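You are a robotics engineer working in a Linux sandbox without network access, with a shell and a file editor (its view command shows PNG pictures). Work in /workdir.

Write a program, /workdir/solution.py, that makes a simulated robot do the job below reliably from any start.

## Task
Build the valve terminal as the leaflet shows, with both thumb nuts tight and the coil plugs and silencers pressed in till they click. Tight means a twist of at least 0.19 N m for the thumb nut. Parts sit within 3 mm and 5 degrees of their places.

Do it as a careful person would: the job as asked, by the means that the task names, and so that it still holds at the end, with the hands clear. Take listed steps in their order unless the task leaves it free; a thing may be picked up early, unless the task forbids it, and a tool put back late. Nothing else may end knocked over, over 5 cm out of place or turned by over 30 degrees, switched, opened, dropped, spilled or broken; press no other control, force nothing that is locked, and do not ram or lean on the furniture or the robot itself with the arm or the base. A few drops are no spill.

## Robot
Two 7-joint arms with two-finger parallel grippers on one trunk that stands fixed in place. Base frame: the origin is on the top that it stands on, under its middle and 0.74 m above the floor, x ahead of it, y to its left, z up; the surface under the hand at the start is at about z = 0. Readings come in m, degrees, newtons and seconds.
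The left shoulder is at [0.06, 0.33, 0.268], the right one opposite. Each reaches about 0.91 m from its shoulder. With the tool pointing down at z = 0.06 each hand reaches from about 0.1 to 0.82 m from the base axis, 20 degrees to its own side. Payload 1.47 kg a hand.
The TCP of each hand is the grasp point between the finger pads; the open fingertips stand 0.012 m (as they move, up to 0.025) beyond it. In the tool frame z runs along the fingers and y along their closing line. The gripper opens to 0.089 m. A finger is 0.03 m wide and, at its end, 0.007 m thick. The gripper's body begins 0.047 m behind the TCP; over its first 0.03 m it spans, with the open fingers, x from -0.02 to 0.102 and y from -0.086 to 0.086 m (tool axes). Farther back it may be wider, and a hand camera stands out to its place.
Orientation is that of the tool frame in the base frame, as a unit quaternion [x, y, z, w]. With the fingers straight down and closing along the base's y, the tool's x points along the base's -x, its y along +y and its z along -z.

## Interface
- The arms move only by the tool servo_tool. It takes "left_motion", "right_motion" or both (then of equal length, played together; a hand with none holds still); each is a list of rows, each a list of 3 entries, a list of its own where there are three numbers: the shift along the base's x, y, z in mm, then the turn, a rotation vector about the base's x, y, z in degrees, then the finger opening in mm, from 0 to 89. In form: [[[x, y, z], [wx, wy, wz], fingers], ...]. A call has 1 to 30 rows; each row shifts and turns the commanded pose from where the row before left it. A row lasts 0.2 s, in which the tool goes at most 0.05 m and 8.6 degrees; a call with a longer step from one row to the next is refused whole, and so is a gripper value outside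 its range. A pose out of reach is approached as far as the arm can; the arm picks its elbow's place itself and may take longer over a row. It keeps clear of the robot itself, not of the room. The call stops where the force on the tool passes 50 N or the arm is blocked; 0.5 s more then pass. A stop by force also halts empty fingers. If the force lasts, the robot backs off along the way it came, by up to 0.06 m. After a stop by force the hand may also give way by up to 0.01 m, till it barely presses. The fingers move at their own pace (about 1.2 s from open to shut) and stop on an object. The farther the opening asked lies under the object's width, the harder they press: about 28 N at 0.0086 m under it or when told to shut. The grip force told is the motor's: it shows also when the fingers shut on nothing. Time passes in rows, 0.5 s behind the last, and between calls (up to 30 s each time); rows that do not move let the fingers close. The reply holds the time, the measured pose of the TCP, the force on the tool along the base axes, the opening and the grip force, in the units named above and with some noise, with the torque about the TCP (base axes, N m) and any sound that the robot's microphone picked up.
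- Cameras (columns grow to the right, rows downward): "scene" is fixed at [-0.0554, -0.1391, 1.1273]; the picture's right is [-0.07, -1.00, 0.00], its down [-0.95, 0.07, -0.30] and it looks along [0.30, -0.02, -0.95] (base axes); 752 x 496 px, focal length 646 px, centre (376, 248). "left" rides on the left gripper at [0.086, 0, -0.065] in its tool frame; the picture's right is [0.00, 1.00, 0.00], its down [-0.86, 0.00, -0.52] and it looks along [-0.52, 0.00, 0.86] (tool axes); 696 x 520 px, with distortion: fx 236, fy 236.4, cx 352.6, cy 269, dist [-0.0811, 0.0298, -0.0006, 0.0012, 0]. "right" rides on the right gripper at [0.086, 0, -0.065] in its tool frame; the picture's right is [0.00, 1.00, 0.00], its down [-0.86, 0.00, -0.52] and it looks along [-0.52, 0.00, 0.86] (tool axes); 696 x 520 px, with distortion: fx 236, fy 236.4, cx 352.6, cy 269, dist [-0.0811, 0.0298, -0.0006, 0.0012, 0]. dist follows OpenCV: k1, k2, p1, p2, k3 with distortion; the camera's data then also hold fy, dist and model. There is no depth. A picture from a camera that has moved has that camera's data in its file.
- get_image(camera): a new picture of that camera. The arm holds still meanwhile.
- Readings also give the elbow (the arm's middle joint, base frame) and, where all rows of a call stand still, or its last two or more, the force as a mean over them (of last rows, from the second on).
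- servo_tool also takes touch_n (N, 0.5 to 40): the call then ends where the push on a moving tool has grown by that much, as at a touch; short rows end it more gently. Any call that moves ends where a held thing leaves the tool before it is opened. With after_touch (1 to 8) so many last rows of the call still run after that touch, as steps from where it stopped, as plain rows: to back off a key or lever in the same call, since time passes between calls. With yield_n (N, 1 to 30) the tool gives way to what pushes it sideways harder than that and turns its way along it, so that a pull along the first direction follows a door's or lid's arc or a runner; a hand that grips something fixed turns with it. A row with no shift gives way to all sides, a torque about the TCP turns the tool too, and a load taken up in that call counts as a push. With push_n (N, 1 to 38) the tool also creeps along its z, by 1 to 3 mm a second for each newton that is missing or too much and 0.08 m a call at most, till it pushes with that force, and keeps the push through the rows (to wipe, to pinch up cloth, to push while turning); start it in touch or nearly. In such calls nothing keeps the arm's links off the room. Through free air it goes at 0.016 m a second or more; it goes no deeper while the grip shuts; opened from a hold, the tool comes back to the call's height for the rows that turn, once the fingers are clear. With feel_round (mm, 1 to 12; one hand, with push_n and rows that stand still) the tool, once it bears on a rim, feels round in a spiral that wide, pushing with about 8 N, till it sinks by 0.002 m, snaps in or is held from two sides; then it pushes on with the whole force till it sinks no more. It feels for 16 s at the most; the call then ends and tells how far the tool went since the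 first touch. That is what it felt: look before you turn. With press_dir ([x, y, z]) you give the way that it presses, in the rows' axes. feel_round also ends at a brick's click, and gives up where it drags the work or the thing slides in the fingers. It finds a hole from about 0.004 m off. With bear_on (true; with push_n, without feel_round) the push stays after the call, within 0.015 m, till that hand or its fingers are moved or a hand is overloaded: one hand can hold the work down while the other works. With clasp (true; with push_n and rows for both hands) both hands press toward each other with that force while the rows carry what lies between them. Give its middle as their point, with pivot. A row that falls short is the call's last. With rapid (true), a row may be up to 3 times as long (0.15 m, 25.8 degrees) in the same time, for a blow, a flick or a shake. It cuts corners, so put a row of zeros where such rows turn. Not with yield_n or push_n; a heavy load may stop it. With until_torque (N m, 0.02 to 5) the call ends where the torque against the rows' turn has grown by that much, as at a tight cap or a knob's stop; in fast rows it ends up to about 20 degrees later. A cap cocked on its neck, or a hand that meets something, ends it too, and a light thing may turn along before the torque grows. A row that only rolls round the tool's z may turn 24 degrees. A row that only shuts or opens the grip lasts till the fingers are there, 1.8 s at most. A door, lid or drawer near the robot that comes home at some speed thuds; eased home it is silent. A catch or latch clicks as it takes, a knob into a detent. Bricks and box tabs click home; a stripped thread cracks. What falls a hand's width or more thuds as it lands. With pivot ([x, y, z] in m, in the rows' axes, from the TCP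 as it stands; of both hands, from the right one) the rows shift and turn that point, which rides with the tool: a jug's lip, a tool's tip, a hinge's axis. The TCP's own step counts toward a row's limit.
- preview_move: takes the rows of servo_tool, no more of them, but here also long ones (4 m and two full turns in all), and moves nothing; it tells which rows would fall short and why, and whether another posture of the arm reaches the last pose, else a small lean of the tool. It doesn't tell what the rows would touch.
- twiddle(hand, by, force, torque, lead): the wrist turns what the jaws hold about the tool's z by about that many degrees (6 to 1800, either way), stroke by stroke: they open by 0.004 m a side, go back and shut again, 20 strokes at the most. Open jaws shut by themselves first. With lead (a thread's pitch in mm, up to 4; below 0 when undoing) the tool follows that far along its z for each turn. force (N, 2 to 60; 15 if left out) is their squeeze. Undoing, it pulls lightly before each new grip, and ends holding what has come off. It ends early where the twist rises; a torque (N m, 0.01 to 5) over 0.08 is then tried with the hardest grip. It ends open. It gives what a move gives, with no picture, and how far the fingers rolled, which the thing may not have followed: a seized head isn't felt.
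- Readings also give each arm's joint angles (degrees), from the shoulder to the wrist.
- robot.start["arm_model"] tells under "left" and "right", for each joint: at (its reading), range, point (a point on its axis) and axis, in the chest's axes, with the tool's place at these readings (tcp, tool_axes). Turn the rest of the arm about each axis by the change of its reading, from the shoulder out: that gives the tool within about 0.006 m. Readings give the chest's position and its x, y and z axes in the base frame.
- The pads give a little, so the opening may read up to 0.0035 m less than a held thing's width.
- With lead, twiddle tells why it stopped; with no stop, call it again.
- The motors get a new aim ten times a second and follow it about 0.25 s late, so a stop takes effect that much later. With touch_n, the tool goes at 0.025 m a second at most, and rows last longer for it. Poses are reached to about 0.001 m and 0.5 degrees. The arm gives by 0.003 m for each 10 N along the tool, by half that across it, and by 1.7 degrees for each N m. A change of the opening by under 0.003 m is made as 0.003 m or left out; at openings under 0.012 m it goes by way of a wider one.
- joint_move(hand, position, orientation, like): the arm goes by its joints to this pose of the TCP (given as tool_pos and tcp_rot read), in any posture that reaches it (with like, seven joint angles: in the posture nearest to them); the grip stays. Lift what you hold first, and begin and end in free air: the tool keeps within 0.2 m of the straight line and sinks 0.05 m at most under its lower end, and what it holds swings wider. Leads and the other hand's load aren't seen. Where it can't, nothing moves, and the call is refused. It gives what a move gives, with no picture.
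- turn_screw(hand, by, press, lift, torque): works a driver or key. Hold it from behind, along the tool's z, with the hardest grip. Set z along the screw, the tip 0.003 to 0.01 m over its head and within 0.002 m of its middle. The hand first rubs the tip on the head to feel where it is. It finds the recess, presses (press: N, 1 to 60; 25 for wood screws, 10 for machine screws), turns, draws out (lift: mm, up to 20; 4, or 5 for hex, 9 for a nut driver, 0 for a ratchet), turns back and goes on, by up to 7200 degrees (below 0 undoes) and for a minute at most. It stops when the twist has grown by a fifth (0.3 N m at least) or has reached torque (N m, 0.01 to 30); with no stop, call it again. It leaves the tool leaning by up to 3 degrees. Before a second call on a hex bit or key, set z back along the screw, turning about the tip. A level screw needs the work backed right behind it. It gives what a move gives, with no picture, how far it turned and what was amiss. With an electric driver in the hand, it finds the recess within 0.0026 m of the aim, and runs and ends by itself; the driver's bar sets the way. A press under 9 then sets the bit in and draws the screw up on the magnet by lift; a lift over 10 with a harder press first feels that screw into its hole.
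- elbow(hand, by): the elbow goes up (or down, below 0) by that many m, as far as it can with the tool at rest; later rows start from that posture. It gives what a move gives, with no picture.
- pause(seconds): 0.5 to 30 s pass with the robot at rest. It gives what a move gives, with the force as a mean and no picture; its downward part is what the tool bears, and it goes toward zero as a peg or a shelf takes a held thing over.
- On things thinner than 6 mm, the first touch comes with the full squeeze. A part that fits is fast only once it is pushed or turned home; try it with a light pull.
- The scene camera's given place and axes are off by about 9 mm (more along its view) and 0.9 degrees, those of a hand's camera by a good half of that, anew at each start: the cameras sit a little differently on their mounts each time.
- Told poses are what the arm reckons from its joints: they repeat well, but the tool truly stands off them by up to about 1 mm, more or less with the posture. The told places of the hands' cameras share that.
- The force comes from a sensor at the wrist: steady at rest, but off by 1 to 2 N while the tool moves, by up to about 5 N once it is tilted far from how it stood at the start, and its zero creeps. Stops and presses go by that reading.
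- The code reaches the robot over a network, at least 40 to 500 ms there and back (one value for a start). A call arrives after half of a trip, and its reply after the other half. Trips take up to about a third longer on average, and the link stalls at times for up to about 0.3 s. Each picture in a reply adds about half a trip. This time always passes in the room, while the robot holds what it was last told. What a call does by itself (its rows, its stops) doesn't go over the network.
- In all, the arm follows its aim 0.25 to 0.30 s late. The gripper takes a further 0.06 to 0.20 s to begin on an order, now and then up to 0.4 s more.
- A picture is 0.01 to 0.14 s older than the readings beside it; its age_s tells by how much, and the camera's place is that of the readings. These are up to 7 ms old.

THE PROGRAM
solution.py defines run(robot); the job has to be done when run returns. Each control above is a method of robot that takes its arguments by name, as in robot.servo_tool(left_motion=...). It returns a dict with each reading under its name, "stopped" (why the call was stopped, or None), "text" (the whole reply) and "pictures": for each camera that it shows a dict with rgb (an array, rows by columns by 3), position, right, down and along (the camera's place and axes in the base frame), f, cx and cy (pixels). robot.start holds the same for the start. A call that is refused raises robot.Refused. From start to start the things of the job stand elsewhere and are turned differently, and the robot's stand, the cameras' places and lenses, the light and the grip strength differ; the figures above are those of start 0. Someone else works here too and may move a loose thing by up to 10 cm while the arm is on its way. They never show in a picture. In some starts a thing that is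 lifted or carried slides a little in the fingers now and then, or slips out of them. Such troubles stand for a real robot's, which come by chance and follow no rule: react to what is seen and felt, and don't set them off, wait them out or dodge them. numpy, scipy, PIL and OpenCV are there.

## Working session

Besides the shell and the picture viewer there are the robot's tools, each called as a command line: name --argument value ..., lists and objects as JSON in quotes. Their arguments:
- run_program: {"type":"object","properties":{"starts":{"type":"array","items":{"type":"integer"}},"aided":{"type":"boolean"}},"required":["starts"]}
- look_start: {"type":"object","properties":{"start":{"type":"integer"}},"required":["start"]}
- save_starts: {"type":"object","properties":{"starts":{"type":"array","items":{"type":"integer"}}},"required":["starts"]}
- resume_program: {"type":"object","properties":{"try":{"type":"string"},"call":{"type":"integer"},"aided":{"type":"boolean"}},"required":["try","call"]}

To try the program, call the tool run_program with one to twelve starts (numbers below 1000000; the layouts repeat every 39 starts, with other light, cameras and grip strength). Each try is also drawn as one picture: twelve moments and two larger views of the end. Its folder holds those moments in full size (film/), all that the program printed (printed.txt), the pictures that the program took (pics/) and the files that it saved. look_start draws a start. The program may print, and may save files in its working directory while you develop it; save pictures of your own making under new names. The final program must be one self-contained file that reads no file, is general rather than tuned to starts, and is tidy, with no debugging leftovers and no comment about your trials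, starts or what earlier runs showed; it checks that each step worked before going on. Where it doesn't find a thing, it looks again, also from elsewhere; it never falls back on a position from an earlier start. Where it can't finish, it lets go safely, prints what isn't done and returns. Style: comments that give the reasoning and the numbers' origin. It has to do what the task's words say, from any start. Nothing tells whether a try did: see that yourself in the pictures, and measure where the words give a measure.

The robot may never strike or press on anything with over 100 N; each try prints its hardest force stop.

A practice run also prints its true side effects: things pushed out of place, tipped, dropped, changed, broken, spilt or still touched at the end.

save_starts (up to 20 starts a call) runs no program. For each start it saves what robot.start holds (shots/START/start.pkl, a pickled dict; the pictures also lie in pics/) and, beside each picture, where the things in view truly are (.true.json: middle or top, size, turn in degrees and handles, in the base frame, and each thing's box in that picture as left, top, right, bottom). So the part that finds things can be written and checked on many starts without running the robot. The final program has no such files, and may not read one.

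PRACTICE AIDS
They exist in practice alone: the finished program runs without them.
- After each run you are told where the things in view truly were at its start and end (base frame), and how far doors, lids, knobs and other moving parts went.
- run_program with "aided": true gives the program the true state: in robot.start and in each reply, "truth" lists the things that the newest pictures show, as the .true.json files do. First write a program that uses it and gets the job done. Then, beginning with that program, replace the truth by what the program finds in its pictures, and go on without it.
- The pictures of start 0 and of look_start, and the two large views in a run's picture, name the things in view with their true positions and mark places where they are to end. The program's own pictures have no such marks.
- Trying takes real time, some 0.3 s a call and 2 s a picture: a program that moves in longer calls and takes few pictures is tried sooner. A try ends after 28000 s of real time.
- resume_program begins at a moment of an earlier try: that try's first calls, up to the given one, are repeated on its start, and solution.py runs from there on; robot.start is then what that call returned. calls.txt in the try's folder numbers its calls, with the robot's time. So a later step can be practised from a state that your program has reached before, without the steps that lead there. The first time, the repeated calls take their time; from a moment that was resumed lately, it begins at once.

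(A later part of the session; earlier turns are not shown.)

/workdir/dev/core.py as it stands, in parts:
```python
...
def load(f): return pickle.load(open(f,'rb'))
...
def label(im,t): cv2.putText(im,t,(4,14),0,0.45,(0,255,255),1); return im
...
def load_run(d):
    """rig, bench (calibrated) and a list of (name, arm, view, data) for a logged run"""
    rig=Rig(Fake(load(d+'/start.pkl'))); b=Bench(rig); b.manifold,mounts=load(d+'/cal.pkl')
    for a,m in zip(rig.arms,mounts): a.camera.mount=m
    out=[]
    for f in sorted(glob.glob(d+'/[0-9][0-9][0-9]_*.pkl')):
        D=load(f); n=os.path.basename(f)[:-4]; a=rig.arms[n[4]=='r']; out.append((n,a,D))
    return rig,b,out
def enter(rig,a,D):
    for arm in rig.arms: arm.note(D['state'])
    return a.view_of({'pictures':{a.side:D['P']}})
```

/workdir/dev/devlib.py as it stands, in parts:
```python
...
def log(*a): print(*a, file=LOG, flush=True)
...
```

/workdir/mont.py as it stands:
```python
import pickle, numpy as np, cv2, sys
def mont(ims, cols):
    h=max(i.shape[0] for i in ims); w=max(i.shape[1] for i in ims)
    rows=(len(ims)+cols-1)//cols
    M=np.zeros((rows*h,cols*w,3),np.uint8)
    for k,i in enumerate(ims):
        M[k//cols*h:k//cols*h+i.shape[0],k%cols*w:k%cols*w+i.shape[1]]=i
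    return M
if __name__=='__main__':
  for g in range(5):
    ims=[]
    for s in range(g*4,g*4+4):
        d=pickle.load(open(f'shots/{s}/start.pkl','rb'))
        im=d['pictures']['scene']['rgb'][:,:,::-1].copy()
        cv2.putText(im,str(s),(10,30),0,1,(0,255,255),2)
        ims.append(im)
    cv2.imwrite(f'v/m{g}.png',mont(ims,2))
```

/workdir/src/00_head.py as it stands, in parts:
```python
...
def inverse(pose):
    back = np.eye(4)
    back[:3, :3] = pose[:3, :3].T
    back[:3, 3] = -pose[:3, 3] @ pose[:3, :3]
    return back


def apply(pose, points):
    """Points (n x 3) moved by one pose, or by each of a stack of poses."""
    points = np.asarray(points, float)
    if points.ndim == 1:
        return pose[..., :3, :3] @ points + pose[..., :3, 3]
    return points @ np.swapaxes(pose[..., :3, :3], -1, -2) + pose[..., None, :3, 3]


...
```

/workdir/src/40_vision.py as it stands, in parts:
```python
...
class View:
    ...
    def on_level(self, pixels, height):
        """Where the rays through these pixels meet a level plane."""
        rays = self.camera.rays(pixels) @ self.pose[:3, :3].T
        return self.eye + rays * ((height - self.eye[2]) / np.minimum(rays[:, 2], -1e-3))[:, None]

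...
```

View /workdir/v/out.png

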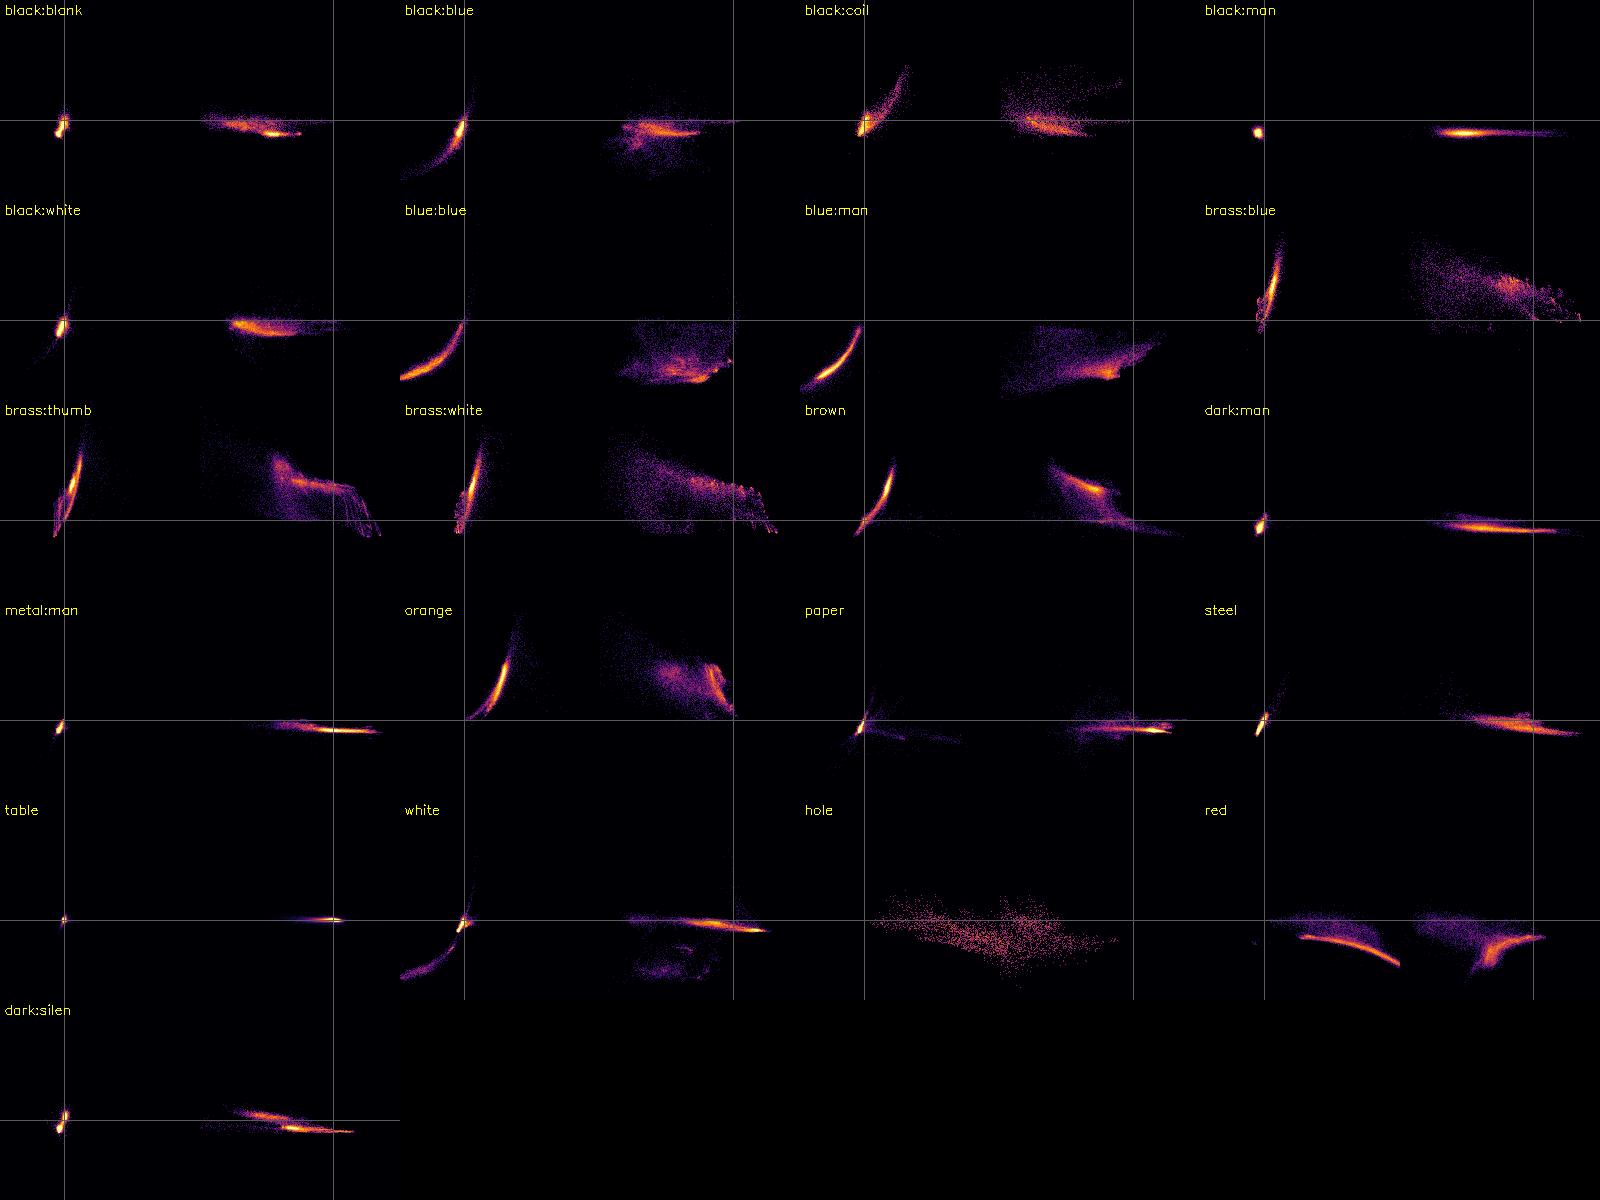

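```bash
cd /workdir && cat > dev/colplot2.py <<'E'
from core import *
data=load('dev/col.pkl'); ims=[]
for c,x in data.items():
    rgb=np.exp(x[:,:3]+np.array([0.07,0,-0.14])); m=rgb.mean(1); R,G,B=(rgb/m[:,None]).T
    u,v=(2*R-G-B)/6**.5,(G-B)/2**.5; s=np.hypot(u,v); h=np.degrees(np.arctan2(v,u)); br=np.log(m)
    h0=np.degrees(np.arctan2(np.median(v),np.median(u))); al=s*np.cos(np.radians(h-h0)); ac=s*np.sin(np.radians(h-h0))
    P=(3,10,50,90,97)
    print(c.ljust(12),'hue %.0f'%h0,'sat',np.percentile(al,P),'across',np.percentile(ac,P),'bright',np.percentile(br,P))
    im=np.zeros((200,400,3),np.uint8)
    for o,(a,b,ra,rb) in enumerate(((u,v,(-1,1.5),(-1,1)),(br,al,(-2,1),(-0.2,1.3)))):
        hh=np.histogram2d(b,a,200,(rb,ra))[0]; hh=np.log1p(hh/len(u)*8000); t=cv2.applyColorMap((np.clip(hh/4,0,1)*255).astype(np.uint8),cv2.COLORMAP_INFERNO)
        x0=int(-ra[0]/(ra[1]-ra[0])*200); y0=int(-rb[0]/(rb[1]-rb[0])*200); cv2.line(t,(x0,0),(x0,200),(90,90,90)); cv2.line(t,(0,y0),(200,y0),(90,90,90)); im[:,200*o:200*o+200]=t[::-1]
    ims.append(label(im,c))
cv2.imwrite('v/out.png',mont(ims,4))
for d in ('runs/020_start2','runs/020_start5'):
    rig,b,pics=load_run(d)
    for n,a,D in pics:
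        v=enter(rig,a,D); px=np.stack(np.meshgrid(np.arange(0,696,8),np.arange(0,300,8)),-1).reshape(-1,2); p=apply(inverse(b.manifold),v.on_level(px,0)); k=(np.abs(p[:,0])<600)&(np.abs(p[:,1]+100)<250)&(np.abs(p[:,1])>50)
        print(n,np.median(v.rgb[px[k,1],px[k,0]],0).round(),v.rgb[395:405,150:160].mean((0,1)).round(),end=' | ')
    print()
E
python dev/colplot2.py
```

```text
black:blank  hue 23 sat [-0.04 -0.03  0.04  0.14  0.17] across [-0.03 -0.02 -0.    0.04  0.05] bright [-1.75 -1.59 -1.18 -0.89 -0.61]
black:blue   hue -54 sat [-0.02 -0.01  0.01  0.04  0.06] across [-0.34 -0.15 -0.    0.11  0.14] bright [-1.63 -1.54 -1.19 -0.79 -0.57]
black:coil   hue 28 sat [-0.    0.03  0.15  0.47  0.7 ] across [-0.08 -0.06 -0.02  0.02  0.04] bright [-1.86 -1.72 -1.38 -0.97 -0.74]
black:man    hue -114 sat [-0.02 -0.01  0.02  0.04  0.05] across [-0.03 -0.02 -0.    0.02  0.03] bright [-1.47 -1.35 -1.13 -0.74 -0.27]
black:white  hue 29 sat [-0.04 -0.03  0.06  0.13  0.15] across [-0.04 -0.02 -0.    0.02  0.03] bright [-1.53 -1.43 -1.18 -0.68 -0.42]
blue:blue    hue -141 sat [-0.03  0.2   0.64  0.89  0.95] across [-0.06 -0.04 -0.    0.03  0.04] bright [-1.44 -1.22 -0.7  -0.27 -0.12]
blue:man     hue -138 sat [0.03 0.22 0.56 0.72 0.81] across [-0.03 -0.02 -0.    0.02  0.03] bright [-1.61 -1.3  -0.54 -0.19 -0.  ]
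brass:blue   hue 42 sat [0.1  0.23 0.48 0.6  0.68] across [-0.03 -0.02 -0.    0.03  0.05] bright [-1.57 -1.32 -0.42  0.12  0.39]
brass:thumb  hue 42 sat [0.02 0.2  0.49 0.67 0.72] across [-0.05 -0.04 -0.    0.03  0.06] bright [-1.14 -0.83 -0.48  0.3   0.55]
brass:white  hue 42 sat [0.01 0.14 0.47 0.63 0.71] across [-0.07 -0.03 -0.    0.02  0.06] bright [-1.58 -1.34 -0.51  0.24  0.43]
brown        hue 29 sat [0.08 0.16 0.58 0.66 0.71] across [-0.03 -0.01  0.    0.02  0.03] bright [-1.08 -0.94 -0.65 -0.39 -0.13]
dark:man     hue 38 sat [-0.02 -0.    0.04  0.11  0.16] across [-0.02 -0.01 -0.    0.01  0.02] bright [-1.43 -1.24 -0.79 -0.16  0.08]
metal:man    hue 36 sat [-0.02 -0.01  0.01  0.06  0.1 ] across [-0.01 -0.01 -0.    0.01  0.01] bright [-0.79 -0.57 -0.12  0.28  0.42]
orange       hue 23 sat [0.44 0.56 0.78 0.89 0.97] across [-0.04 -0.02  0.    0.02  0.03] bright [-1.28 -0.98 -0.41 -0.14 -0.03]
paper        hue 28 sat [0.   0.01 0.03 0.12 0.3 ] across [-0.1  -0.01  0.    0.01  0.03] bright [-0.8  -0.51  0.16  0.33  0.37]
steel        hue 38 sat [-0.03 -0.    0.08  0.17  0.2 ] across [-0.02 -0.01 -0.    0.01  0.01] bright [-1.06 -0.84 -0.32  0.14  0.33]
table        hue 39 sat [0.11 0.12 0.15 0.17 0.18] across [-0.01 -0.01 -0.    0.01  0.01] bright [-0.45 -0.26 -0.02  0.12  0.19]
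white        hue 39 sat [-0.72 -0.22  0.07  0.14  0.17] across [-0.05 -0.02 -0.    0.01  0.02] bright [-1.38 -1.02 -0.28  0.3   0.38]
hole         hue -1 sat [0.45 0.72 1.26 1.63 1.71] across [-0.07 -0.06  0.    0.08  0.13] bright [-2.49 -2.14 -1.64 -1.07 -0.71]
red          hue -4 sat [0.47 0.58 1.02 1.31 1.37] across [-0.04 -0.03 -0.01  0.08  0.11] bright [-1.44 -1.14 -0.53 -0.19 -0.01]
dark:silen   hue 43 sat [-0.02 -0.01  0.06  0.2   0.23] across [-0.03 -0.02 -0.    0.01  0.02] bright [-1.55 -1.25 -0.77 -0.18  0.14]
001_r [126. 114.  98.] [42. 40. 36.] | 002_r [135. 119. 102.] [71. 72. 73.] | 003_r [135. 122. 104.] [88. 86. 81.] | 004_r [131. 118. 101.] [119. 109.  91.] | 005_l [167. 152. 126.] [196. 180. 151.] | 006_l [174. 158. 131.] [126. 124. 114.] | 007_l [150. 136. 112.] [179. 172. 162.] | 008_l [171. 157. 132.] [189. 176. 152.] | 009_l [205. 191. 161.] [149. 145. 136.] | 010_l [182. 167. 140.] [174. 169. 159.] | 011_l [191. 176. 149.] [224. 219. 208.] | 012_l [158. 142. 117.] [117. 115. 105.] | 013_l [167. 153. 127.] [195. 190. 182.] | 014_l [161. 147. 120.] [198. 185. 159.] | 015_r [145. 132. 114.] [133. 129. 125.] | 016_r [129. 118.  99.] [145. 132. 111.] | 017_r [128. 116.  99.] [81. 80. 80.] | 018_r [130. 117.  99.] [33. 34. 40.] | 
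001_r [202. 189. 166.] [120. 123. 127.] | 002_r [192. 179. 157.] [65. 62. 56.] | 003_r [194. 181. 158.] [223. 219. 213.] | 004_r [165. 153. 132.] [117. 116. 109.] | 005_l [172. 157. 135.] [86. 86. 85.] | 006_l [179. 162. 139.] [198. 191. 186.] | 007_l [164. 149. 130.] [151. 135. 114.] | 008_l [170. 152. 127.] [106. 101.  93.] | 009_l [181. 164. 140.] [141. 134. 126.] | 010_l [173. 160. 137.] [163. 157. 146.] | 011_l [185. 169. 144.] [179. 170. 159.] | 012_l [182. 164. 138.] [153. 144. 134.] | 013_l [181. 161. 135.] [196. 186. 175.] | 014_l [180. 164. 140.] [189. 171. 144.] | 015_r [162. 149. 125.] [113. 106.  93.] | 016_r [166. 155. 131.] [137.  98.  96.] | 017_r [174. 161. 138.] [161. 149. 127.] | 018_r [194. 181. 155.] [198. 185. 161.] | 
```

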